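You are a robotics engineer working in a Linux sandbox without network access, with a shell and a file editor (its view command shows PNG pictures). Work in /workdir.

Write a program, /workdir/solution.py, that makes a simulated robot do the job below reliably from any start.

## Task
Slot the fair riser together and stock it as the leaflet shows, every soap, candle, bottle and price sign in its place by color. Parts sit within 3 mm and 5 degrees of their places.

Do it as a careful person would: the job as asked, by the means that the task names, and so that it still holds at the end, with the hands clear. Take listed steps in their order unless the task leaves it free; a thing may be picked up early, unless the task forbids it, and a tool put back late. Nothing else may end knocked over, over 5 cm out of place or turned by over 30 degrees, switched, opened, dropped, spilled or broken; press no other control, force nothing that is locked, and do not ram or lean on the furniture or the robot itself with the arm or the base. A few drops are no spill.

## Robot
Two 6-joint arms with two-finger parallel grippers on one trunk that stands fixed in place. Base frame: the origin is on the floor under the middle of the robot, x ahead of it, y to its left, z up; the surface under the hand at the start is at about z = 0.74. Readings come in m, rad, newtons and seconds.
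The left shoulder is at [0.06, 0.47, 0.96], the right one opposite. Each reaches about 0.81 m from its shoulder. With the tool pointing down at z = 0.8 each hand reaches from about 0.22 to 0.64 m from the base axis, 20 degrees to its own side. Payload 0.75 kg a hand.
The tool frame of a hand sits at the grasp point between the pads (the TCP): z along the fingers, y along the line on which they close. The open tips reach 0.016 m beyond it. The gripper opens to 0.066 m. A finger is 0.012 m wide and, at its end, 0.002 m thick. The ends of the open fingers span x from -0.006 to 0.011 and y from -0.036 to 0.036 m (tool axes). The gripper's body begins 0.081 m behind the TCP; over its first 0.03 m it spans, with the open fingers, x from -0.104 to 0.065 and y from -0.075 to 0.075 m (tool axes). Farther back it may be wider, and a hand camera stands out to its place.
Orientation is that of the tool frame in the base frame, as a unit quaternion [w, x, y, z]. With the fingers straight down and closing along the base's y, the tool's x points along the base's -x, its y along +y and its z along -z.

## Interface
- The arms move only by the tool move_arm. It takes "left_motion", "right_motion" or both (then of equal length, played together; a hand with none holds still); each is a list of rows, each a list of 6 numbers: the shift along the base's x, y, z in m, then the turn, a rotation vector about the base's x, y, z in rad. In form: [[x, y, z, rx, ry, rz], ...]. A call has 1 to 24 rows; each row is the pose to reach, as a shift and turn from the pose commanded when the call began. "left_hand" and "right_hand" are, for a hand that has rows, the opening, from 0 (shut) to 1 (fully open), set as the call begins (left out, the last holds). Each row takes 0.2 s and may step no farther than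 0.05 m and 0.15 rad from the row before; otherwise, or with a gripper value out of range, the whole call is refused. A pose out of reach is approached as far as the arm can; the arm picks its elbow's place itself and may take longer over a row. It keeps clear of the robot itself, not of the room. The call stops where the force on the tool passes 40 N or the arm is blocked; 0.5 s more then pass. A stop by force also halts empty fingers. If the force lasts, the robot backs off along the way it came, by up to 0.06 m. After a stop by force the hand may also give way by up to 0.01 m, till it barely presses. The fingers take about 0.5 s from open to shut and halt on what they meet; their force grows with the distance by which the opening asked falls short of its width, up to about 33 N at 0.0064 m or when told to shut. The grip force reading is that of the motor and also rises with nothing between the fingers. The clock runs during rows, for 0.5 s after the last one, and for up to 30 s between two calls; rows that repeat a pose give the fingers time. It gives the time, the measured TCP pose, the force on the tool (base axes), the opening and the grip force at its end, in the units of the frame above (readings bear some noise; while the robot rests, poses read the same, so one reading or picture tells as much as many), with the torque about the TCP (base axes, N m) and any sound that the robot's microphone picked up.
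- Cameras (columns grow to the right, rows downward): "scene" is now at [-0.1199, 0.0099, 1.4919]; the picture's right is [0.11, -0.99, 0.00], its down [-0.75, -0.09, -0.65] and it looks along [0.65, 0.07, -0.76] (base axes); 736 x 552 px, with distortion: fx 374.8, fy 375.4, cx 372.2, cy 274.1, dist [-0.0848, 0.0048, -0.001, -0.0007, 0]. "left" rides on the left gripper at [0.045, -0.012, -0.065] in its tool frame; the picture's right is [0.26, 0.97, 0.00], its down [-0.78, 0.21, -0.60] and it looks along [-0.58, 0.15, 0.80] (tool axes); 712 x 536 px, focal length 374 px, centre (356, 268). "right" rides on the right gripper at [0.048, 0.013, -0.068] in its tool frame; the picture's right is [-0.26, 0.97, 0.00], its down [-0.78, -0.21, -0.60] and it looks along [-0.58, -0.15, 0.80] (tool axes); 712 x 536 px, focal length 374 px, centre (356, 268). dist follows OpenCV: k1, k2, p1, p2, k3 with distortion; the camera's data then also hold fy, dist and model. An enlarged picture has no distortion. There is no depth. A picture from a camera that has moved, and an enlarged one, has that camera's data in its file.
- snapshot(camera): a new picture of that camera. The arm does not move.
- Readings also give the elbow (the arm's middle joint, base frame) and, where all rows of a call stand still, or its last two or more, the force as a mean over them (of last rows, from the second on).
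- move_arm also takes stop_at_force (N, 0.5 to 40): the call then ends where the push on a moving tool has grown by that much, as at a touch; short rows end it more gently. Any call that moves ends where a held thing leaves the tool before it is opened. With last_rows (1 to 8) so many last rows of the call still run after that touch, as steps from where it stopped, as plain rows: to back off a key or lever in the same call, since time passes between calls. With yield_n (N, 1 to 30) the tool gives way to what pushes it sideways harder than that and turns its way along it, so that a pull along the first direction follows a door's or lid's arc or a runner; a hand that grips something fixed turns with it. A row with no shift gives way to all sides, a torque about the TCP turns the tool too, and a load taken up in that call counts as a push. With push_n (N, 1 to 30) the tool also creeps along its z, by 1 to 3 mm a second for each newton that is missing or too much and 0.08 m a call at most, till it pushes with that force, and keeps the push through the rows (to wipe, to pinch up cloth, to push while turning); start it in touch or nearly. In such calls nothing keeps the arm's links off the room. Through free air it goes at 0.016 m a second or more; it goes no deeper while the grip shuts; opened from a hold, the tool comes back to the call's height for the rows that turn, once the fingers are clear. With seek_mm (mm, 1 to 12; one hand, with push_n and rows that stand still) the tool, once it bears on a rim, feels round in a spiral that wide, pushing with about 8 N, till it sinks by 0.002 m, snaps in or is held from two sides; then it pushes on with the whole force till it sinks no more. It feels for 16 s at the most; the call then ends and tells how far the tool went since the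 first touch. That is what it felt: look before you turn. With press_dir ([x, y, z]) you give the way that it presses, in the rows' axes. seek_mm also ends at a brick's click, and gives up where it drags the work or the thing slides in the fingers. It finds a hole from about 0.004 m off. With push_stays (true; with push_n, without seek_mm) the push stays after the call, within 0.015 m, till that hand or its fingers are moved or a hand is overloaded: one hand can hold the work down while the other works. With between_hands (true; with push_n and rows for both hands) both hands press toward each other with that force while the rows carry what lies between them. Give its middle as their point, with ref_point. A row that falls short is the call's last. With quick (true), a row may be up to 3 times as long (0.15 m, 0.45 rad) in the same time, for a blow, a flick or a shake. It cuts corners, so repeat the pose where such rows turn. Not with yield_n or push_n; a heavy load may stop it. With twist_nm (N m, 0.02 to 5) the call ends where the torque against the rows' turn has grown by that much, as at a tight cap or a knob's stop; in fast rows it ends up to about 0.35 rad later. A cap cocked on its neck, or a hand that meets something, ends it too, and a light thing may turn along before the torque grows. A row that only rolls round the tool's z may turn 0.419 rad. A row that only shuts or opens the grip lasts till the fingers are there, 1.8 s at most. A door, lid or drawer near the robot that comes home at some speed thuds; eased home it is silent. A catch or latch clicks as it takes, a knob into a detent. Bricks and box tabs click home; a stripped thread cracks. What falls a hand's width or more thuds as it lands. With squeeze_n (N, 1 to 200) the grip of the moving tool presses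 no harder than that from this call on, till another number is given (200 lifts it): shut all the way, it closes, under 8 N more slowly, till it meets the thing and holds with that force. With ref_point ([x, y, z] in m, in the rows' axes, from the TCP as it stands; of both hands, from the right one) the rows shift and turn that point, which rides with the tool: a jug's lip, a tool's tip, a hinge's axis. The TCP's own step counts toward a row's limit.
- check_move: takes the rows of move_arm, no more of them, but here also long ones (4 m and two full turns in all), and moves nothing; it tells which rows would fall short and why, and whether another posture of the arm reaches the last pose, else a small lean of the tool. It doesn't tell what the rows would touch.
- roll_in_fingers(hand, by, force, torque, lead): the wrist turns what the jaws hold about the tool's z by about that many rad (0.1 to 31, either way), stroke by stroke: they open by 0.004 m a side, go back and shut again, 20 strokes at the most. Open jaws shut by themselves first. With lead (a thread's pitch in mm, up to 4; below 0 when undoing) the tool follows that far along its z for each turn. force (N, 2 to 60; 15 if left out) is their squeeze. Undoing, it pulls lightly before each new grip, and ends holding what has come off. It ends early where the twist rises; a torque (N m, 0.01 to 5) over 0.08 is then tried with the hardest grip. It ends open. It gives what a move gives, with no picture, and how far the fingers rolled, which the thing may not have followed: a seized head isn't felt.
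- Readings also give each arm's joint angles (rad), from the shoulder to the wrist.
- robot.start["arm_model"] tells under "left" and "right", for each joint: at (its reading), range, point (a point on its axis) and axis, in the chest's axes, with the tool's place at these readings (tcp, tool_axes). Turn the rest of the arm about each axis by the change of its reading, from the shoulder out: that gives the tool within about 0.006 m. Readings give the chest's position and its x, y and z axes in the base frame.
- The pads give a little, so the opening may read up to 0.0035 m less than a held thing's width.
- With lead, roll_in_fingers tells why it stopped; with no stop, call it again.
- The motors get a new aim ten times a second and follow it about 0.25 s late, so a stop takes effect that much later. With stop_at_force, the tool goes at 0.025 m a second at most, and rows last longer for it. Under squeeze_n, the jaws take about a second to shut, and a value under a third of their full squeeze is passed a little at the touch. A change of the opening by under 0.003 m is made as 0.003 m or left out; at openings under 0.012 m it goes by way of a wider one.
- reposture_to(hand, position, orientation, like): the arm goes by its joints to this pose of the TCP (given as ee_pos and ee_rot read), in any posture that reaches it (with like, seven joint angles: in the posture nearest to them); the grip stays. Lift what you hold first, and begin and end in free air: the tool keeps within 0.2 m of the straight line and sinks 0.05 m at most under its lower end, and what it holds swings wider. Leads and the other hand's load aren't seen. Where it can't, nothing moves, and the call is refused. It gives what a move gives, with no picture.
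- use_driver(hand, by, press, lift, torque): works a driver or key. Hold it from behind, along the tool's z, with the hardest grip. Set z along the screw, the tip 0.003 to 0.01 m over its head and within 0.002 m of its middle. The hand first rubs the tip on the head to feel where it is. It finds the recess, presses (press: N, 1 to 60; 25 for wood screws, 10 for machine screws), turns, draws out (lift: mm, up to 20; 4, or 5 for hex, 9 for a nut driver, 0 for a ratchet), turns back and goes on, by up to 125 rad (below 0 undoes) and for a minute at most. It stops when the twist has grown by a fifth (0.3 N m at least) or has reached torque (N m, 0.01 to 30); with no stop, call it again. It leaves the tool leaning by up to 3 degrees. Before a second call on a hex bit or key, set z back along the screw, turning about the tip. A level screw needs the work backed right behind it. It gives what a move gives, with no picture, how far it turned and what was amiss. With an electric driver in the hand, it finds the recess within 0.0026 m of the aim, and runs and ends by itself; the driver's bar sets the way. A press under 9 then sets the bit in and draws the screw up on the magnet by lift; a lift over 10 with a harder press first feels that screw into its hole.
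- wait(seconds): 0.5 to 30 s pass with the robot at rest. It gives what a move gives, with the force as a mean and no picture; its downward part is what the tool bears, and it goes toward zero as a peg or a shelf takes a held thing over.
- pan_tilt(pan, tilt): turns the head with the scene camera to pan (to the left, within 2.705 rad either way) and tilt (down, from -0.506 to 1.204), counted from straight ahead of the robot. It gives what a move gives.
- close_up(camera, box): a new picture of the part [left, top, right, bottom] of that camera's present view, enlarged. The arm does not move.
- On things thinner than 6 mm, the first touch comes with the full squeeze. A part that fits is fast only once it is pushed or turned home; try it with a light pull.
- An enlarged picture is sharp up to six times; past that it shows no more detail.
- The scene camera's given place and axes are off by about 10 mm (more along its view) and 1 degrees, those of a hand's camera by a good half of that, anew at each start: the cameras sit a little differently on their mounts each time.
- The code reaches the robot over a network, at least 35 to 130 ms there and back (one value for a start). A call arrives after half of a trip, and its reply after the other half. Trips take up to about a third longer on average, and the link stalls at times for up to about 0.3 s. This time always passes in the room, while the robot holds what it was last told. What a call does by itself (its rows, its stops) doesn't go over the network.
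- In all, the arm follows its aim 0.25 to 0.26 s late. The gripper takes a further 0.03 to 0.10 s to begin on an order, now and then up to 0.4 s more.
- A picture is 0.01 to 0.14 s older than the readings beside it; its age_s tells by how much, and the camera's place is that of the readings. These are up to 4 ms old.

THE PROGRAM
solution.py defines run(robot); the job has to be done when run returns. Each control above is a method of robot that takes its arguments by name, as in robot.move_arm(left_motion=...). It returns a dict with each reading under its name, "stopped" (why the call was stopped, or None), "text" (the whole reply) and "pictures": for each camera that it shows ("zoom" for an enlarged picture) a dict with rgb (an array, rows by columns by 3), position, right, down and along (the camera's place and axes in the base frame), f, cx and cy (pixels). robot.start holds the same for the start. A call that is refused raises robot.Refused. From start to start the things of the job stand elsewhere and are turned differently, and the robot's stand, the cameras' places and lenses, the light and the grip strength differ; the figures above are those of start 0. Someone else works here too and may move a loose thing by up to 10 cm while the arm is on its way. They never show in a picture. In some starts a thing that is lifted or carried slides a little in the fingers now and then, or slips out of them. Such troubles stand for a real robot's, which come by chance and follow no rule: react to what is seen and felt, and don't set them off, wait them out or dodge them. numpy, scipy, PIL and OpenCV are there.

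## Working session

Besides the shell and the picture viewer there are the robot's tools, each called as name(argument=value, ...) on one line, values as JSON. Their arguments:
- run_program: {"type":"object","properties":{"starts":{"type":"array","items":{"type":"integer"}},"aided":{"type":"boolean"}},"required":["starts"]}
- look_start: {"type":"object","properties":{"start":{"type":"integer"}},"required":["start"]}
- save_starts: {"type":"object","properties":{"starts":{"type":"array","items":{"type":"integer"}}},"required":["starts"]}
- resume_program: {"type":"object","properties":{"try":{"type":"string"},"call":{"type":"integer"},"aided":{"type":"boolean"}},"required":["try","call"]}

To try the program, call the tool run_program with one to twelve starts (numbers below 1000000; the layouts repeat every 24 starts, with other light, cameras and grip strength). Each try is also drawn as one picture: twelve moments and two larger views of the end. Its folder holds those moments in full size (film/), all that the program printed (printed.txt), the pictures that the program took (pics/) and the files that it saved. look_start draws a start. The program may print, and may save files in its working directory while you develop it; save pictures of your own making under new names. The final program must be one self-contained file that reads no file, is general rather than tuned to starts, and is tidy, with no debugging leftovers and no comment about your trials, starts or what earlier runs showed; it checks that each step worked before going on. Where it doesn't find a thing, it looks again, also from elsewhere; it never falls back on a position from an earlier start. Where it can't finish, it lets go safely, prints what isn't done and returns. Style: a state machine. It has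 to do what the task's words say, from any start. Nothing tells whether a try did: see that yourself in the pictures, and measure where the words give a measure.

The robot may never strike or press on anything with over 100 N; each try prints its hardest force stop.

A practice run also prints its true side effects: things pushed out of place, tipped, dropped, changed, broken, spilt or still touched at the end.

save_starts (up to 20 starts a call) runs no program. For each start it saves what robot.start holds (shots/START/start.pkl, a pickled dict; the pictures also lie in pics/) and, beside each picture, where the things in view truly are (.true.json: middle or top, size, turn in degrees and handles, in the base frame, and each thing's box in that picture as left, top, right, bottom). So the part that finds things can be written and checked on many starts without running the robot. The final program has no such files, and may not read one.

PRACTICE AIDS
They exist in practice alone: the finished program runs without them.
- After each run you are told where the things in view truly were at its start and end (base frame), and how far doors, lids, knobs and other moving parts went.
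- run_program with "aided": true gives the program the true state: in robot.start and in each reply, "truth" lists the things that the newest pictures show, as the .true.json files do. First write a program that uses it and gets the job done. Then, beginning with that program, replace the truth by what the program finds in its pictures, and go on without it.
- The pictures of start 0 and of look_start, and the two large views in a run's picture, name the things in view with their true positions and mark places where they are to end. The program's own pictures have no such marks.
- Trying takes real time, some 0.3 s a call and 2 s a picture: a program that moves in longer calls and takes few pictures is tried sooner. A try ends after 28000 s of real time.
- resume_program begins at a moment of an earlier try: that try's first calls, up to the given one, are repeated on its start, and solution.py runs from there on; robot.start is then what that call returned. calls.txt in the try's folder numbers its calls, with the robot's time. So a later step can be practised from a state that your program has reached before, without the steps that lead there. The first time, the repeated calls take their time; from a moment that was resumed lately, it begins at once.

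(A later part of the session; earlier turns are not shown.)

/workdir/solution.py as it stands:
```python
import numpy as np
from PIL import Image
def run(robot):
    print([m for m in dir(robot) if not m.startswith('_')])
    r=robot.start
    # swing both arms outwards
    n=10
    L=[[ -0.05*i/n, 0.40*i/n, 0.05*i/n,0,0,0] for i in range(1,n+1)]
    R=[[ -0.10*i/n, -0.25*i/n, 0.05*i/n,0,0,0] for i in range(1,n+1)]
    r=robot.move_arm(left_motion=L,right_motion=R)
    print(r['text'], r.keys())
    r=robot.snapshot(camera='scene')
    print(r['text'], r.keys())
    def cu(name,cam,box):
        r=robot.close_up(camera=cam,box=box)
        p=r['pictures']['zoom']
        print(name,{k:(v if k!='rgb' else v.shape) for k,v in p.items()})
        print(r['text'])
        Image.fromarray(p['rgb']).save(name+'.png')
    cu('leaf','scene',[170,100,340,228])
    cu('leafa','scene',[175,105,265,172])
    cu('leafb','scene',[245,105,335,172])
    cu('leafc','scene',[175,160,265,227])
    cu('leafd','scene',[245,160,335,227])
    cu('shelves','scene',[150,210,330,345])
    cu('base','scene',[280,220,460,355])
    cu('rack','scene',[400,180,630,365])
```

View /workdir/runs/004_start0/leaf.png

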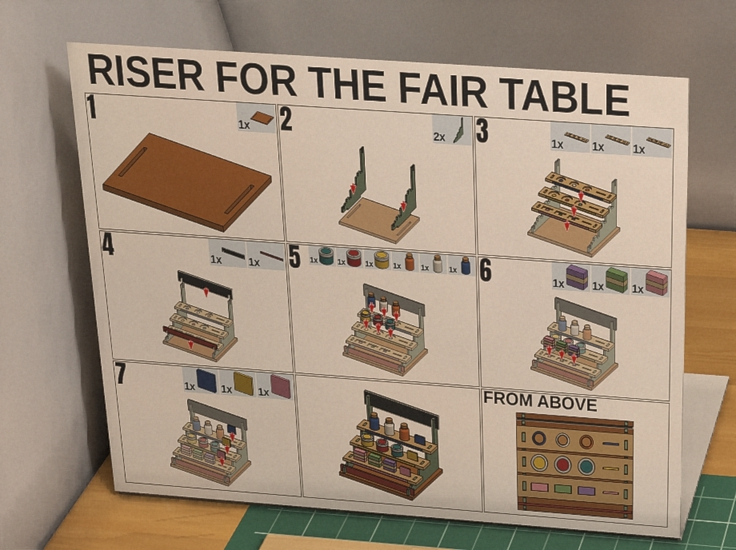

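View /workdir/runs/004_start0/shelves.png

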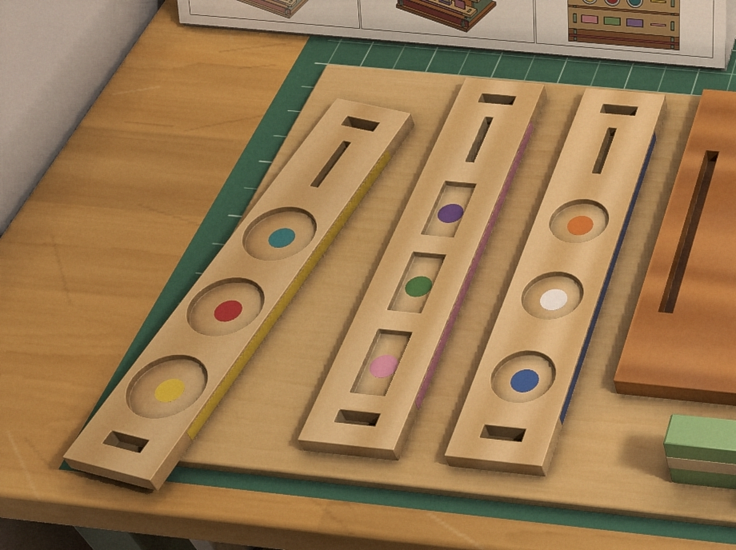

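View /workdir/runs/004_start0/rack.png

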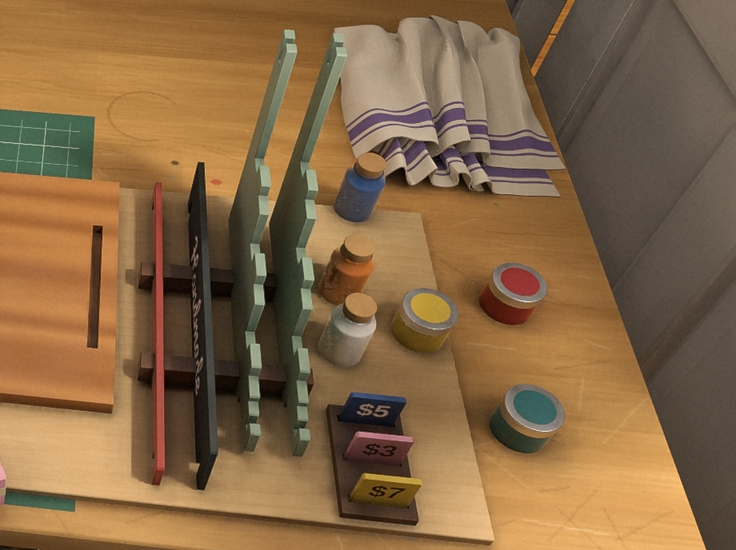

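View /workdir/runs/004_start0/base.png

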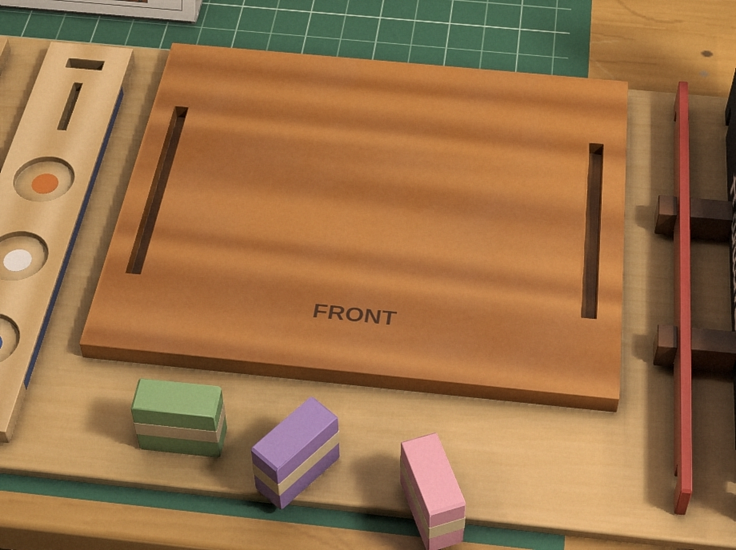

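```bash
mkdir -p /workdir/dev; cd /workdir/dev; cat > geo.py <<'E'
import numpy as np, cv2, json
from scipy.spatial.transform import Rotation as Rot
def rotm(v): return cv2.Rodrigues(np.asarray(v,float).reshape(3,1))[0]
def rotv(R): return Rot.from_matrix(R).as_rotvec()
def pose(p=(0,0,0),R=None):
    T=np.eye(4); T[:3,3]=p
    if R is not None: T[:3,:3]=R
    return T
def inv(T):
    return pose(-T[:3,:3].T@T[:3,3],T[:3,:3].T)
def unit(v):
    v=np.asarray(v,float); return v/np.linalg.norm(v)
def quat2R(q): return Rot.from_quat([q[1],q[2],q[3],q[0]]).as_matrix()
def R2quat(R):
    q=Rot.from_matrix(R).as_quat(); return [float(q[3]),float(q[0]),float(q[1]),float(q[2])]
def ortho(M):
    u,s,vt=np.linalg.svd(M); return u@vt
def campose(p): return pose(p['position'],ortho(np.array([p['right'],p['down'],p['along']]).T))
def reading(r,s): return pose(r[s+'_ee_pos'],quat2R(r[s+'_ee_rot']))
def back(p,uv,z=None,plane=None,T=None):
    T=campose(p) if T is None else T
    uv=np.atleast_2d(np.asarray(uv,float))
    K=np.array([[p['f'],0,p['cx']],[0,p.get('fy',p['f']),p['cy']],[0,0,1]])
    n=cv2.undistortPoints(uv.reshape(-1,1,2),K,np.asarray(p.get('dist',np.zeros(5)),float)).reshape(-1,2)
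    d=np.c_[n,np.ones(len(n))]@T[:3,:3].T
    ax,val=(2,z) if plane is None else plane
    t=(val-T[ax,3])/d[:,ax]
    return T[:3,3]+d*t[:,None]
E
python3 -c "
from geo import *
np.set_printoptions(precision=4,suppress=True)
J=lambda n:json.load(open('../runs/004_start0/pics/%03d_zoom.json'%n))
print('leaflet',back(J(3),[[115,492],[680,537]],0.742))
print('base',back(J(9),[[80,345],[172,44],[627,82],[617,398]],0.763))
print('slots',back(J(9),[[126,273],[141,274],[188,108],[175,107],[581,317],[597,318],[604,144],[590,143]],0.763))
print('tray',back(J(8),[[326,65]],0.749),back(J(10),[[421,213],[492,540]],0.749))
print('bottles',back(J(10),[[370,165],[359,247],[360,306]],0.81))
p=json.load(open('../runs/004_start0/pics/002_scene.json'))
print('table',back(p,[[113,327],[633,385],[560,172]],0.74))
import pickle
s=pickle.load(open('../shots/0/start.pkl','rb'))
for h in ['left','right']: print(inv(reading(s,h))@campose(s['pictures'][h]))
s=pickle.load(open('../shots/5/start.pkl','rb'))
for h in ['left','right']: print(inv(reading(s,h))@campose(s['pictures'][h]))
for i in range(24):
    s=pickle.load(open('../shots/%d/start.pkl'%i,'rb'));P=s['pictures']
    print(i,P['scene']['position'],P['scene']['f'],P['scene']['rgb'].shape,P['left']['f'],P['right']['f'],P['left']['rgb'].shape,'dist' in P['left'],(inv(reading(s,'left'))@campose(P['left']))[:3,2:].T.ravel(),s['head pan, tilt'])
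"
```

```text
leaflet [[0.7051 0.6731 0.742 ]
 [0.7033 0.2386 0.742 ]]
base [[ 0.3894  0.2447  0.763 ]
 [ 0.6535  0.2431  0.763 ]
 [ 0.651  -0.0762  0.763 ]
 [ 0.3874 -0.0719  0.763 ]]
slots [[ 0.4462  0.2297  0.763 ]
 [ 0.4465  0.2203  0.763 ]
 [ 0.5919  0.2195  0.763 ]
 [ 0.5919  0.2285  0.763 ]
 [ 0.4437 -0.0498  0.763 ]
 [ 0.4441 -0.0594  0.763 ]
 [ 0.5899 -0.0614  0.763 ]
 [ 0.5897 -0.0521  0.763 ]]
tray [[0.6638 0.5364 0.749 ]] [[ 0.6563 -0.3715  0.749 ]
 [ 0.3044 -0.3628  0.749 ]]
bottles [[ 0.6517 -0.304   0.81  ]
 [ 0.5439 -0.279   0.81  ]
 [ 0.476  -0.2705  0.81  ]]
table [[ 0.2832  0.6971  0.74  ]
 [ 0.2698 -0.5254  0.74  ]
 [ 1.0849 -0.5348  0.74  ]]
[[ 0.256  -0.7758 -0.5768  0.0458]
 [ 0.9667  0.2051  0.1532 -0.0125]
 [-0.0005 -0.5968  0.8024 -0.0649]
 [ 0.      0.      0.      1.    ]]
[[-0.2561 -0.7756 -0.577   0.0478]
 [ 0.9667 -0.2053 -0.153   0.0131]
 [ 0.0001 -0.597   0.8023 -0.0671]
 [ 0.      0.      0.      1.    ]]
[[ 0.2551 -0.7756 -0.5774  0.0477]
 [ 0.9669  0.2057  0.151  -0.0119]
 [ 0.0016 -0.5968  0.8024 -0.0676]
 [ 0.      0.      0.      1.    ]]
[[-0.2579 -0.7756 -0.5761  0.047 ]
 [ 0.9662 -0.2067 -0.1543  0.0129]
 [ 0.0005 -0.5964  0.8027 -0.0674]
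 [ 0.      0.      0.      1.    ]]
0 [-0.1199  0.0099  1.4919] 374.8 (552, 736, 3) 374.4 374.4 (536, 712, 3) False [-0.5768  0.1532  0.8024  0.0458 -0.0125 -0.0649] [0.113, 0.857]
1 [-0.1147  0.0156  1.501 ] 367.9 (552, 736, 3) 374.4 374.4 (536, 712, 3) False [-0.5761  0.1541  0.8027  0.0475 -0.0124 -0.0678] [0.168, 0.757]
2 [-0.1327  0.0254  1.4807] 354.1 (552, 736, 3) 374.4 374.4 (536, 712, 3) False [-0.5769  0.1523  0.8025  0.0472 -0.0132 -0.0679] [0.33, 0.991]
3 [-0.1121  0.0104  1.5044] 387.0 (552, 736, 3) 374.4 374.4 (536, 712, 3) False [-0.5759  0.1531  0.8031  0.0467 -0.0127 -0.0678] [0.11, 0.721]
4 [-0.1159  0.0067  1.4975] 384.8 (552, 736, 3) 374.4 374.4 (536, 712, 3) False [-0.5759  0.153   0.803   0.0472 -0.0126 -0.0679] [0.073, 0.796]
5 [-0.1149  0.01    1.4994] 440.1 (552, 736, 3) 374.4 374.4 (536, 712, 3) False [-0.5774  0.151   0.8024  0.0477 -0.0119 -0.0676] [0.108, 0.773]
6 [-0.1237  0.005   1.4865] 391.7 (552, 736, 3) 374.4 374.4 (536, 712, 3) False [-0.5752  0.1522  0.8037  0.0475 -0.0123 -0.0678] [0.059, 0.922]
7 [-0.1243  0.0135  1.4867] 438.5 (552, 736, 3) 374.4 374.4 (536, 712, 3) False [-0.5748  0.1535  0.8038  0.0472 -0.0122 -0.0679] [0.162, 0.918]
8 [-0.1238  0.0115  1.4871] 401.4 (552, 736, 3) 374.4 374.4 (536, 712, 3) False [-0.5764  0.1547  0.8024  0.0475 -0.0125 -0.0681] [0.136, 0.915]
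9 [-0.1124  0.0146  1.5051] 386.5 (552, 736, 3) 374.4 374.4 (536, 712, 3) False [-0.5769  0.1517  0.8026  0.0472 -0.0127 -0.068 ] [0.154, 0.714]
10 [-0.118   0.0124  1.4951] 426.3 (552, 736, 3) 374.4 374.4 (536, 712, 3) False [-0.5758  0.1526  0.8032  0.0475 -0.013  -0.0678] [0.138, 0.822]
11 [-0.1172  0.0128  1.4963] 370.3 (552, 736, 3) 374.4 374.4 (536, 712, 3) False [-0.5767  0.1526  0.8026  0.0472 -0.0128 -0.068 ] [0.141, 0.808]
12 [-0.1214  0.0307  1.4968] 368.5 (552, 736, 3) 374.4 374.4 (536, 712, 3) False [-0.5779  0.1529  0.8017  0.0481 -0.0128 -0.0678] [0.344, 0.803]
13 [-0.1173  0.0268  1.5011] 401.4 (552, 736, 3) 374.4 374.4 (536, 712, 3) False [-0.5759  0.1531  0.8031  0.0479 -0.0129 -0.0679] [0.29, 0.756]
14 [-0.1319  0.0129  1.4785] 433.5 (552, 736, 3) 374.4 374.4 (536, 712, 3) False [-0.5753  0.1532  0.8034  0.047  -0.0124 -0.0678] [0.171, 1.021]
15 [-0.1308  0.0183  1.4807] 413.5 (552, 736, 3) 374.4 374.4 (536, 712, 3) False [-0.5756  0.1539  0.8031  0.0482 -0.0124 -0.0678] [0.236, 0.991]
16 [-0.1363  0.014   1.4745] 364.3 (552, 736, 3) 374.4 374.4 (536, 712, 3) False [-0.578   0.1523  0.8017  0.048  -0.013  -0.068 ] [0.194, 1.075]
17 [-0.1224  0.0043  1.4829] 428.2 (552, 736, 3) 374.4 374.4 (536, 712, 3) False [-0.5765  0.1518  0.8029  0.0471 -0.0122 -0.0678] [0.051, 0.932]
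18 [-0.1296  0.0094  1.4802] 409.5 (552, 736, 3) 374.4 374.4 (536, 712, 3) False [-0.5759  0.1543  0.8028  0.0476 -0.012  -0.0678] [0.12, 0.998]
19 [-0.1284  0.0168  1.4828] 413.5 (552, 736, 3) 374.4 374.4 (536, 712, 3) False [-0.5771  0.154   0.802   0.0473 -0.0122 -0.0678] [0.211, 0.965]
20 [-0.1124  0.0051  1.503 ] 354.3 (552, 736, 3) 374.4 374.4 (536, 712, 3) False [-0.5776  0.1518  0.8021  0.0475 -0.012  -0.0675] [0.052, 0.735]
21 [-0.1249  0.0081  1.4853] 384.1 (552, 736, 3) 374.4 374.4 (536, 712, 3) False [-0.5779  0.1527  0.8017  0.0478 -0.013  -0.0677] [0.098, 0.935]
22 [-0.1252  0.0203  1.4873] 352.2 (552, 736, 3) 374.4 374.4 (536, 712, 3) False [-0.5762  0.1541  0.8026  0.047  -0.0125 -0.0675] [0.243, 0.911]
23 [-0.1323  0.0216  1.48  ] 382.3 (552, 736, 3) 374.4 374.4 (536, 712, 3) False [-0.5764  0.1542  0.8025  0.0473 -0.013  -0.0681] [0.281, 1.0]
```

```bash
cd /workdir/dev; cat > kin.py <<'E'
SIGN={'left':-1.0,'right':1.0}
UP_ARM=np.hypot(0.3,0.06); ARM_OFF=np.arctan2(0.06,0.3); FORE=0.3; HAND=0.1997
QLO=np.array([-3.054,-1.815,0.035,-3.054,-1.8326,-3.054]); QHI=np.array([3.054,1.2217,3.107,3.054,2.199,3.054])
def Rx(a): c,s=np.cos(a),np.sin(a); return np.array([[1,0,0],[0,c,-s],[0,s,c]])
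def Ry(a): c,s=np.cos(a),np.sin(a); return np.array([[c,0,s],[0,1,0],[-s,0,c]])
def Rz(a): c,s=np.cos(a),np.sin(a); return np.array([[c,-s,0],[s,c,0],[0,0,1]])
def shoulder(side): return np.array([0.06,-0.47*SIGN[side],0.96])
def fk(side,q,full=False):
    s=SIGN[side]; R1=Rz(s*q[0]); S=shoulder(side)
    E=S+R1@Ry(q[1]+ARM_OFF)@[0,0,UP_ARM]
    R3=R1@Ry(q[1]+q[2]-np.pi/2); W=E+R3@[FORE,0,0]
    R4=R3@Rx(s*q[3]); R5=R4@Ry(q[4]); R=R5@Rx(s*q[5])@Ry(np.pi/2)
    T=pose(W+R[:,2]*HAND,R)
    if full: return T,[S,S,E,W,W,W],[np.array([0,0,s]),R1[:,1],R1[:,1],s*R3[:,0],R4[:,1],s*R5[:,0]]
    return T
def ik(side,T,flip=False):
    s=SIGN[side]; d=T[:3,3]-HAND*T[:3,2]-shoulder(side); r=np.hypot(d[0],d[1]); L=np.linalg.norm(d)
    if L>UP_ARM+FORE-1e-4: return None
    az=np.arctan2(d[1],d[0])
    bend=np.arccos(np.clip((L*L-UP_ARM**2-FORE**2)/(2*UP_ARM*FORE),-1,1))
    q2=np.arctan2(r,d[2])-np.arctan2(FORE*np.sin(bend),UP_ARM+FORE*np.cos(bend))-ARM_OFF
    q3=bend+ARM_OFF
    M=(Rz(az)@Ry(q2+q3-np.pi/2)).T@T[:3,:3]@Ry(-np.pi/2)
    k=-1 if flip else 1
    q5=k*np.arccos(np.clip(M[0,0],-1,1)); q4=np.arctan2(k*M[1,0],-k*M[2,0]); q6=np.arctan2(k*M[0,1],k*M[0,2])
    return np.array([s*az,q2,q3,s*q4,q5,s*q6])
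def joints(r,side): return np.delete(np.array(r[side+'_joint angles']),2)
HE={'left':pose([0.0475,-0.0125,-0.0678],ortho(np.array([[0.256,-0.776,-0.577],[0.967,0.205,0.153],[0,-0.597,0.802]]))),
    'right':pose([0.0475,0.0125,-0.0678],ortho(np.array([[-0.256,-0.776,-0.577],[0.967,-0.205,-0.153],[0,-0.597,0.802]])))}
def tool(p,z,x):
    z=unit(z); x=np.asarray(x,float); x=unit(x-z*(x@z)); return pose(p,np.array([x,np.cross(z,x),z]).T)
def lookpose(side,C,P,down):
    a=unit(np.array(P,float)-C); d=np.asarray(down,float); d=unit(d-a*(d@a))
    return pose(C,np.array([np.cross(d,a),d,a]).T)@inv(HE[side])
E
cat > expl_base.py <<'E'
import pickle
from PIL import Image
np.set_printoptions(precision=4,suppress=True,linewidth=200)
class X:
    def __init__(s,robot):
        s.robot=robot; s.r=robot.start; s.log=[]; s.pics={}
    def call(s,name,**k):
        r=getattr(s.robot,name)(**k)
        if 'left_ee_pos' in r: s.r=r
        s.log.append((name,k,{a:b for a,b in r.items() if a!='pictures'}))
        return r
    def T(s,side): return reading(s.r,side)
    def go(s,side,T,step=0.04,rstep=0.12,**k):
        A=s.T(side); d=T[:3,3]-A[:3,3]; w=rotv(T[:3,:3]@A[:3,:3].T)
        n=int(max(1,np.ceil(np.linalg.norm(d)/step),np.ceil(np.linalg.norm(w)/rstep)))
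        while n>0:
            m=min(n,24)
            rows=[[float(x) for x in np.r_[d,w]*(i/n)] for i in range(1,m+1)]
            r=s.call('move_arm',**{side+'_motion':rows},**k)
            d=d*(1-m/n); w=w*(1-m/n); n-=m
            if r['stopped']: print('stopped',r['stopped']); break
        return r
    def rep(s,side,T):
        q=ik(side,T)
        return s.call('reposture_to',hand=side,position=[float(x) for x in T[:3,3]],orientation=R2quat(T[:3,:3]),like=[float(x) for x in np.insert(q,2,0)])
    def pic(s,name,cam,box=None):
        r=s.call('snapshot',camera=cam) if box is None else s.call('close_up',camera=cam,box=[float(b) for b in box])
        p=dict(r['pictures'][cam if box is None else 'zoom']); p['cam']=cam
        p['r']={a:b for a,b in s.r.items() if a not in('pictures','text')}
        s.pics[name]=p; Image.fromarray(p['rgb']).save(name+'.png'); return p
    def save(s):
        pickle.dump((s.log,s.pics),open('log.pkl','wb'))
E
cat > e2.py <<'E'
def run(robot):
    x=X(robot)
    try:
        import os; print(os.getcwd(), os.path.exists('/workdir/dev/geo.py'))
        T=lookpose('left',np.array([0.49,0.455,0.95]),[0.74,0.455,0.88],[0,0,-1]); print(ik('left',T))
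        x.rep('left',T); print(x.r['text'])
        x.pic('leaf','left')
        for i,(u,v) in enumerate([(356,150),(530,150),(180,268),(356,268),(530,268),(180,400),(356,400),(530,400)]):
            x.pic('leaf%d'%i,'left',[u-110,v-83,u+110,v+83])
        T=lookpose('right',np.array([0.47,-0.50,0.90]),[0.47,-0.2,0.86],[0,0,-1]); print(ik('right',T))
        x.rep('right',T); print(x.r['text'])
        x.pic('side','right')
        x.pic('side1','right',[156,118,556,418])
        T=lookpose('left',np.array([0.465,0.35,1.02]),[0.465,0.35,0.75],[1,0,0]); print(ik('left',T))
        x.rep('left',T); print(x.r['text'])
        x.pic('shelf','left')
        T=lookpose('left',np.array([0.45,0.18,0.90]),[0.465,-0.1,0.77],[0,0,-1]); print(ik('left',T))
        x.rep('left',T); print(x.r['text'])
        x.pic('rail','left')
        x.pic('sc','scene')
    finally: x.save()
E
cat geo.py kin.py expl_base.py e2.py > ../solution.py; cd ..; python3 -c "
from solution import *
import pickle
s=pickle.load(open('shots/0/start.pkl','rb'))
for h in SIGN:
    q=joints(s,h); print(inv(fk(h,q))@reading(s,h), q, ik(h,reading(s,h)))
print(ik('left',lookpose('left',np.array([0.49,0.455,0.95]),[0.74,0.455,0.88],[0,0,-1])))
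print(ik('right',lookpose('right',np.array([0.47,-0.50,0.90]),[0.47,-0.2,0.86],[0,0,-1])))
print(ik('left',lookpose('left',np.array([0.465,0.35,1.02]),[0.465,0.35,0.75],[1,0,0])))
print(ik('left',lookpose('left',np.array([0.45,0.18,0.90]),[0.465,-0.1,0.77],[0,0,-1])))
"
```

```text
[[ 1.      0.002  -0.0026 -0.0003]
 [-0.002   1.      0.0002  0.0007]
 [ 0.0026 -0.0002  1.     -0.0002]
 [ 0.      0.      0.      1.    ]] [0.915 0.325 1.19  0.    1.644 0.909] [ 0.9145  0.3223  1.1933 -0.0022  1.6419  0.9104]
[[ 1.     -0.001  -0.0032  0.0002]
 [ 0.001   1.      0.0005 -0.0005]
 [ 0.0032 -0.0005  1.     -0.0002]
 [ 0.      0.      0.      1.    ]] [0.513 0.061 1.574 0.    1.524 0.51 ] [ 0.5127  0.0575  1.5776 -0.0011  1.5209  0.5108]
[ 0.0461  0.7217  2.1445 -3.0982  1.6624 -0.2713]
[-0.2879  1.043   1.6196  1.5752  2.1476  0.2967]
[ 0.2256  0.7109  1.033   0.149   2.0207 -0.0114]
[0.4194 0.9384 1.7077 2.0826 1.5383 0.1786]
```

```bash
cd /workdir/dev; sed -i 's/\[0,0,-1\]); print/[0,0,1]); print/' e2.py; cat geo.py kin.py expl_base.py e2.py > ../solution.py; cd ..; python3 -c "
from solution import *
for h,C,P,d in [('left',[0.49,0.455,0.95],[0.74,0.455,0.88],[0,0,1]),('right',[0.47,-0.50,0.90],[0.47,-0.2,0.86],[0,0,1]),('left',[0.45,0.18,0.90],[0.465,-0.1,0.77],[0,0,1])]:
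    T=lookpose(h,np.array(C),P,d); print(ik(h,T),T[:3,3],T[:3,2])
"
```

```text
[ 0.0387  0.2419  1.8621 -0.0632  0.3805 -0.1694] [0.5703 0.4549 0.9264] [ 0.6116 -0.0002 -0.7912]
[-0.2166  0.4314  1.7839  0.8218  1.2704 -2.4433] [ 0.4699 -0.4172  0.8879] [-0.0002  0.7163 -0.6977]
[ 0.6074  0.559   1.5092  0.5366  0.8278 -1.4879] [0.454  0.1046 0.8638] [ 0.0253 -0.4761 -0.879 ]
```

run_program(starts=[0])

```text
start 0: the program ran to its end; ended at 15 s after 18 calls; force stops 0; side effects: none; picture: runs/005_start0/film.png
truly, at the start (base frame, m): riser base middle [0.5, 0.096, 0.756], turned -90.0 degrees; stepped side middle [0.468, -0.164, 0.861], turned 0.0 degrees; stepped side middle [0.468, -0.201, 0.861], turned 0.0 degrees; front rail middle [0.465, -0.094, 0.762], turned 0.0 degrees; header sign middle [0.465, -0.128, 0.777], turned 0.0 degrees; soap shelf middle [0.465, 0.394, 0.755], turned 0.0 degrees; pink guest soap middle [0.296, 0.039, 0.77], turned 25.0 degrees; green guest soap middle [0.325, 0.181, 0.77], turned -90.0 degrees; purple guest soap middle [0.311, 0.114, 0.77], turned 144.0 degrees; pink price sign middle [0.349, -0.259, 0.771], turned -90.0 degrees; candle shelf middle [0.431, 0.501, 0.755], turned -9.0 degrees; yellow travel candle middle [0.487, -0.317, 0.766], turned -90.0 degrees; red travel candle middle [0.534, -0.403, 0.757], turned 14.0 degrees; teal travel candle middle [0.402, -0.386, 0.757], turned 162.0 degrees; yellow price sign middle [0.313, -0.259, 0.771], turned -90.0 degrees; bottle shelf middle [0.465, 0.306, 0.755], turned 0.0 degrees
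truly, at the end (base frame, m): riser base middle [0.5, 0.096, 0.756], turned -90.0 degrees; stepped side middle [0.468, -0.164, 0.861], turned 0.0 degrees; stepped side middle [0.468, -0.201, 0.861], turned 0.0 degrees; front rail middle [0.465, -0.094, 0.762], turned 0.0 degrees; header sign middle [0.465, -0.128, 0.777], turned 0.0 degrees; soap shelf middle [0.465, 0.394, 0.755], turned 0.0 degrees; pink guest soap middle [0.296, 0.039, 0.77], turned 25.0 degrees; green guest soap middle [0.325, 0.181, 0.77], turned -90.0 degrees; purple guest soap middle [0.311, 0.114, 0.77], turned 144.0 degrees; pink price sign middle [0.349, -0.259, 0.771], turned -90.0 degrees; candle shelf middle [0.431, 0.501, 0.755], turned -9.0 degrees; yellow travel candle middle [0.487, -0.317, 0.766], turned -90.0 degrees; red travel candle middle [0.534, -0.403, 0.757], turned 14.0 degrees; teal travel candle middle [0.402, -0.386, 0.757], turned 162.0 degrees; yellow price sign middle [0.313, -0.259, 0.771], turned -90.0 degrees; bottle shelf middle [0.465, 0.306, 0.755], turned 0.0 degrees
4314  1.7839  0.8218  1.2704 -2.4433]
time: 8.2
left_ee_pos: [0.5677, 0.4543, 0.911]
left_ee_rot: [0.304, 0.124, 0.944, 0.039]
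left_contact_force: [10.6, -1.5, -2.3]
left_ft_torque: [0.03, 0.27, 0.0]
left_gripper_width: 0.066
left_finger_force: 0.1
left_joint angles: [0.038, 0.271, 0.0, 1.861, -0.054, 0.389, -0.176]
left_elbow: [0.198, 0.4649, 1.2328]
right_ee_pos: [0.4692, -0.4173, 0.886]
right_ee_rot: [-0.305, 0.731, -0.561, -0.239]
right_contact_force: [2.3, 0.2, 3.3]
right_ft_torque: [-0.07, 0.06, 0.09]
right_gripper_width: 0.066
right_finger_force: 0.1
right_joint angles: [-0.215, 0.436, 0.0, 1.78, 0.815, 1.272, -2.442]
right_elbow: [0.237, -0.509, 1.2072]
the right wrist leant on something, up to 6 N
chest position: [0.0, -0.0001, 0.96]
chest axes: [[1.0, 0.0, 0.0], [0.0, 1.0, 0.0], [0.0, 0.0, 1.0]]
head pan, tilt: [0.113, 0.857]
heard: thud
[ 0.2256  0.7109  1.033   0.149   2.0207 -0.0114]
time: 11.8
left_ee_pos: [0.4624, 0.3521, 0.9301]
left_ee_rot: [-0.319, 0.119, 0.939, -0.042]
left_contact_force: [-18.2, 3.9, -1.8]
left_ft_torque: [-0.01, -0.33, 0.01]
left_gripper_width: 0.066
left_finger_force: 0.0
left_joint angles: [0.222, 0.721, 0.0, 1.044, 0.15, 2.018, -0.012]
left_elbow: [0.297, 0.4171, 1.1459]
right_ee_pos: [0.4686, -0.4173, 0.8848]
right_ee_rot: [-0.304, 0.731, -0.562, -0.241]
right_contact_force: [0.5, 0.5, 3.1]
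right_ft_torque: [-0.05, 0.07, 0.08]
right_gripper_width: 0.066
right_finger_force: 0.0
right_joint angles: [-0.216, 0.44, 0.0, 1.782, 0.815, 1.272, -2.442]
right_elbow: [0.237, -0.5092, 1.2059]
chest position: [0.0, -0.0001, 0.96]
chest axes: [[1.0, 0.0, 0.0], [0.0, 1.0, 0.0], [0.0, 0.0, 1.0]]
head pan, tilt: [0.113, 0.857]
[ 0.6074  0.559   1.5092  0.5366  0.8278 -1.4879]
time: 14.3
left_ee_pos: [0.4511, 0.108, 0.8447]
left_ee_rot: [0.179, 0.754, 0.615, -0.149]
left_contact_force: [14.1, -9.6, -5.2]
left_ft_torque: [0.15, 0.21, -0.16]
left_gripper_width: 0.066
left_finger_force: 0.0
left_joint angles: [0.606, 0.597, 0.0, 1.504, 0.527, 0.834, -1.485]
left_elbow: [0.2391, 0.346, 1.1751]
right_ee_pos: [0.4684, -0.4173, 0.8845]
right_ee_rot: [-0.304, 0.731, -0.562, -0.241]
right_contact_force: [0.4, 0.0, 3.4]
right_ft_torque: [-0.07, 0.09, 0.04]
right_gripper_width: 0.066
right_finger_force: 0.0
right_joint angles: [-0.216, 0.44, 0.0, 1.782, 0.815, 1.272, -2.442]
right_elbow: [0.237, -0.5092, 1.2059]
chest position: [0.0, -0.0001, 0.96]
chest axes: [[1.0, 0.0, 0.0], [0.0, 1.0, 0.0], [0.0, 0.0, 1.0]]
head pan, tilt: [0.113, 0.857]
```

```bash
cd /workdir/runs/005_start0; head -3 printed.txt; python3 -c "
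from PIL import Image
W=Image.new('RGB',(1424,1072))
for i,n in enumerate(['side','shelf','rail','sc']):
    im=Image.open(n+'.png')
    if n!='sc': im=im.rotate(180)
    W.paste(im,((i%2)*712,(i//2)*536))
W.save('../../v/a.png')
W=Image.new('RGB',(712*3,536*3))
for i,n in enumerate(['leaf7','leaf6','leaf5','leaf4','leaf3','leaf2','leaf1','leaf0','leaf']):
    im=Image.open(n+'.png').rotate(180)
    W.paste(im,((i%3)*712,(i//3)*536))
W.save('../../v/b.png')
"
```

```text
/workdir/runs/005_start0 True
[ 0.0387  0.2419  1.8621 -0.0632  0.3805 -0.1694]
time: 2.2
```

View /workdir/v/a.png

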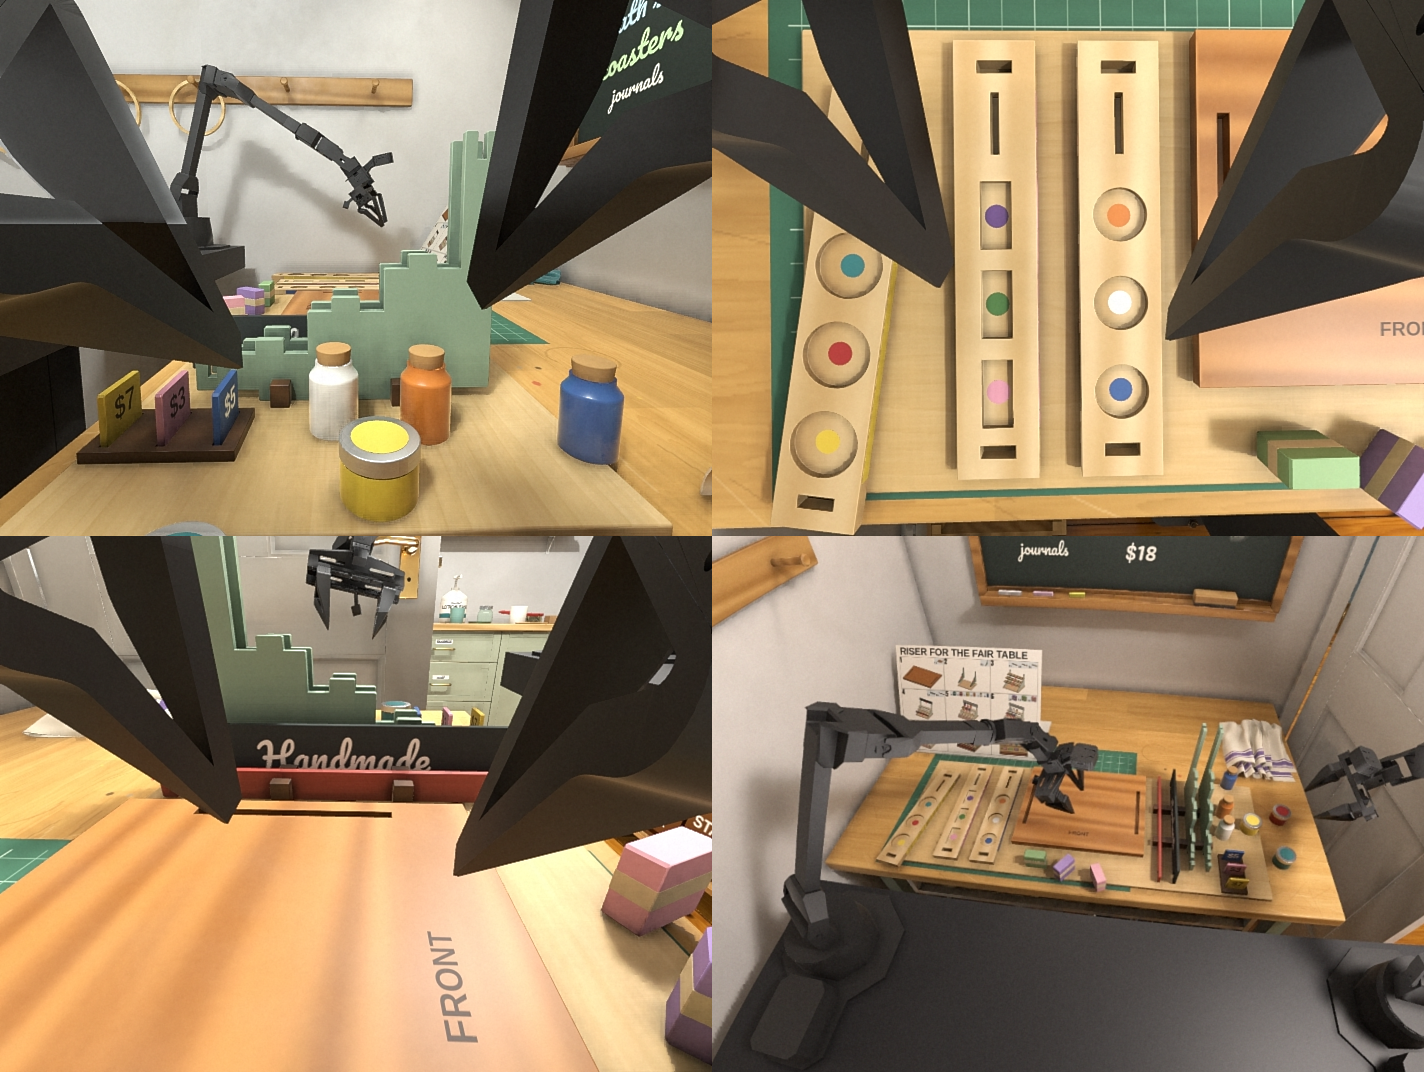

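View /workdir/v/b.png

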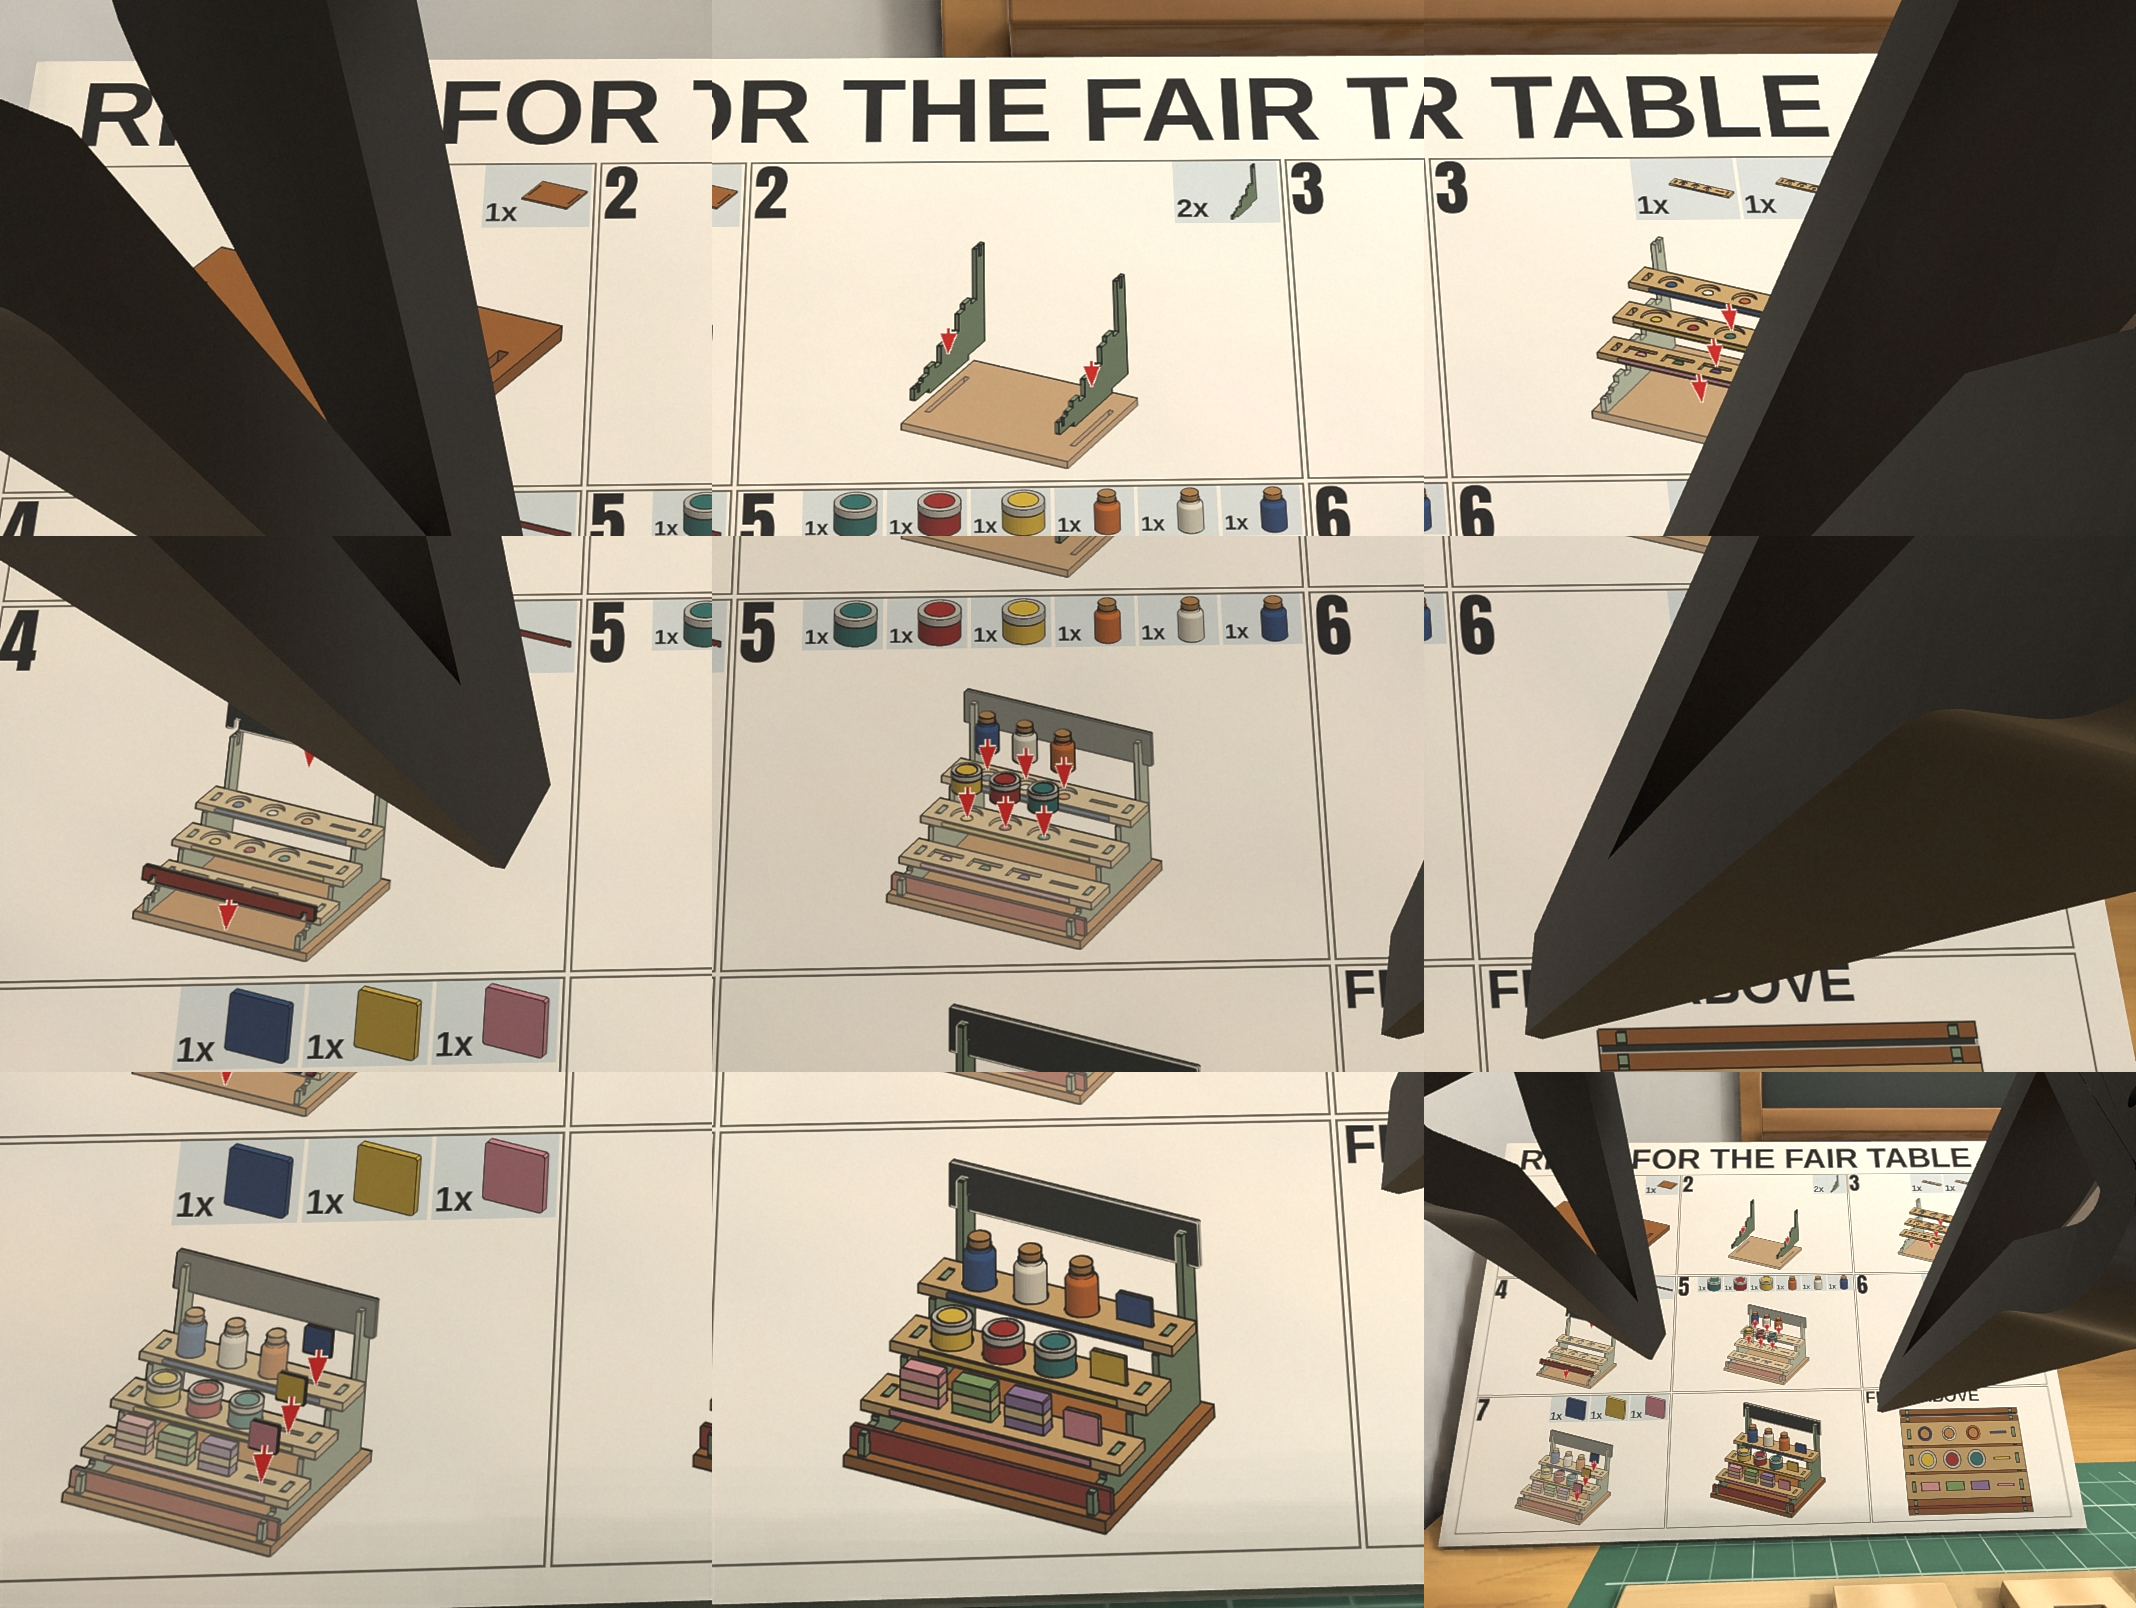

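```bash
cd /workdir/dev; cat > e3.py <<'E'
import sys; sys.path.insert(0,'/workdir/dev')
from xl import *
def run(robot):
    x=X(robot)
    try:
        # zoomed top views of shelves and base with the left camera
        for k,(C,P) in enumerate([([0.55,0.35,0.95],[0.56,0.35,0.75]),([0.38,0.35,0.95],[0.39,0.35,0.75]),([0.40,0.50,0.95],[0.42,0.50,0.75]),([0.40,0.22,0.95],[0.47,0.22,0.75])]):
            T=lookpose('left',np.array(C),P,[1,0,0])
            if ik('left',T) is None: T=lookpose('left',np.array(C)-[0.09,0,0],P,[1,0,0])
            x.go('left',T); x.go('left',T)
            x.pic('t%d'%k,'left')
            x.pic('tz%d'%k,'left',[206,155,506,381])
        x.go('left',tool([0.35,0.40,0.95],[0,0,-1],[-1,0,0]))
        # fingers at several openings, over the plain base
        x.go('left',tool([0.42,0.12,0.86],[0.2,0,-1],[-1,0,0]))
        for o in (1,0.75,0.5,0.25,0.0):
            x.call('move_arm',left_motion=[[0]*6]*3,left_hand=o); print(o,x.r['left_gripper_width'],x.r['left_finger_force'])
            x.pic('f%d'%(o*100),'left')
        x.pic('fz','left',[256,193,456,343])
        x.call('move_arm',left_motion=[[0]*6]*3,left_hand=1)
        # the hand seen by the scene camera, from the side and from the front
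        for k,xx in enumerate([[-1,0,0],[0,1,0],[0,-1,0]]):
            T=tool([0.30,0.10,0.98],[0.5,0,-0.866] if k==0 else [0,0,-1],xx); x.go('left',T); x.go('left',T)
            x.pic('h%d'%k,'scene',[220,60,460,330])
        x.go('left',tool([0.35,0.40,0.95],[0,0,-1],[-1,0,0]))
        # room
        x.call('pan_tilt',pan=-0.9,tilt=0.6); x.pic('room_r','scene')
        x.call('pan_tilt',pan=0.9,tilt=0.6); x.pic('room_l','scene')
    finally: x.save()
E
cat geo.py kin.py expl_base.py > xl.py; cp e3.py ../solution.py
```

```text
(no output)
```

run_program(starts=[0])

```text
start 0: the program ran to its end; ended at 53 s after 45 calls; force stops 0; side effects: none; picture: runs/006_start0/film.png
truly, at the start (base frame, m): riser base middle [0.5, 0.096, 0.756], turned -90.0 degrees; stepped side middle [0.468, -0.164, 0.861], turned 0.0 degrees; stepped side middle [0.468, -0.201, 0.861], turned 0.0 degrees; front rail middle [0.465, -0.094, 0.762], turned 0.0 degrees; header sign middle [0.465, -0.128, 0.777], turned 0.0 degrees; soap shelf middle [0.465, 0.394, 0.755], turned 0.0 degrees; pink guest soap middle [0.296, 0.039, 0.77], turned 25.0 degrees; green guest soap middle [0.325, 0.181, 0.77], turned -90.0 degrees; purple guest soap middle [0.311, 0.114, 0.77], turned 144.0 degrees; pink price sign middle [0.349, -0.259, 0.771], turned -90.0 degrees; candle shelf middle [0.431, 0.501, 0.755], turned -9.0 degrees; yellow travel candle middle [0.487, -0.317, 0.766], turned -90.0 degrees; red travel candle middle [0.534, -0.403, 0.757], turned 14.0 degrees; teal travel candle middle [0.402, -0.386, 0.757], turned 162.0 degrees; yellow price sign middle [0.313, -0.259, 0.771], turned -90.0 degrees; bottle shelf middle [0.465, 0.306, 0.755],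 turned 0.0 degrees
truly, at the end (base frame, m): riser base middle [0.5, 0.096, 0.756], turned -90.0 degrees; stepped side middle [0.468, -0.164, 0.861], turned 0.0 degrees; stepped side middle [0.468, -0.201, 0.861], turned 0.0 degrees; front rail middle [0.465, -0.094, 0.762], turned 0.0 degrees; header sign middle [0.465, -0.128, 0.777], turned 0.0 degrees; soap shelf middle [0.465, 0.394, 0.755], turned 0.0 degrees; pink guest soap middle [0.296, 0.039, 0.77], turned 25.0 degrees; green guest soap middle [0.325, 0.181, 0.77], turned -90.0 degrees; purple guest soap middle [0.311, 0.114, 0.77], turned 144.0 degrees; pink price sign middle [0.349, -0.259, 0.771], turned -90.0 degrees; candle shelf middle [0.431, 0.501, 0.755], turned -9.0 degrees; yellow travel candle middle [0.487, -0.317, 0.766], turned -90.0 degrees; red travel candle middle [0.534, -0.403, 0.757], turned 14.0 degrees; teal travel candle middle [0.402, -0.386, 0.757], turned 162.0 degrees; bottle shelf middle [0.465, 0.306, 0.755], turned 0.0 degrees; blue salt bottle middle [0.631, -0.28, 0.78], turned -100.0 degrees
1 0.066 0.0
0.75 0.05 0.1
0.5 0.033 0.0
0.25 0.017 0.0
0.0 0.0 25.8
```

```bash
cd /workdir; cat > dev/mont.py <<'E'
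import sys
from PIL import Image
# mont.py out cols scale files...   (suffix @ = rotate 180)
out,cols,sc=sys.argv[1],int(sys.argv[2]),float(sys.argv[3])
ims=[]
for f in sys.argv[4:]:
    im=Image.open(f.rstrip('@')).convert('RGB')
    if f.endswith('@'): im=im.rotate(180)
    ims.append(im.resize((int(im.width*sc),int(im.height*sc)),Image.LANCZOS))
w=max(i.width for i in ims); h=max(i.height for i in ims)
W=Image.new('RGB',(w*cols,h*((len(ims)+cols-1)//cols)))
for i,im in enumerate(ims): W.paste(im,((i%cols)*w,(i//cols)*h))
W.save('/workdir/v/'+out+'.png')
E
cd runs/006_start0; python3 ../../dev/mont.py a 3 0.8 tz0.png tz1.png f100.png f50.png f0.png h0.png h1.png room_r.png room_l.png
```

```text
(no output)
```

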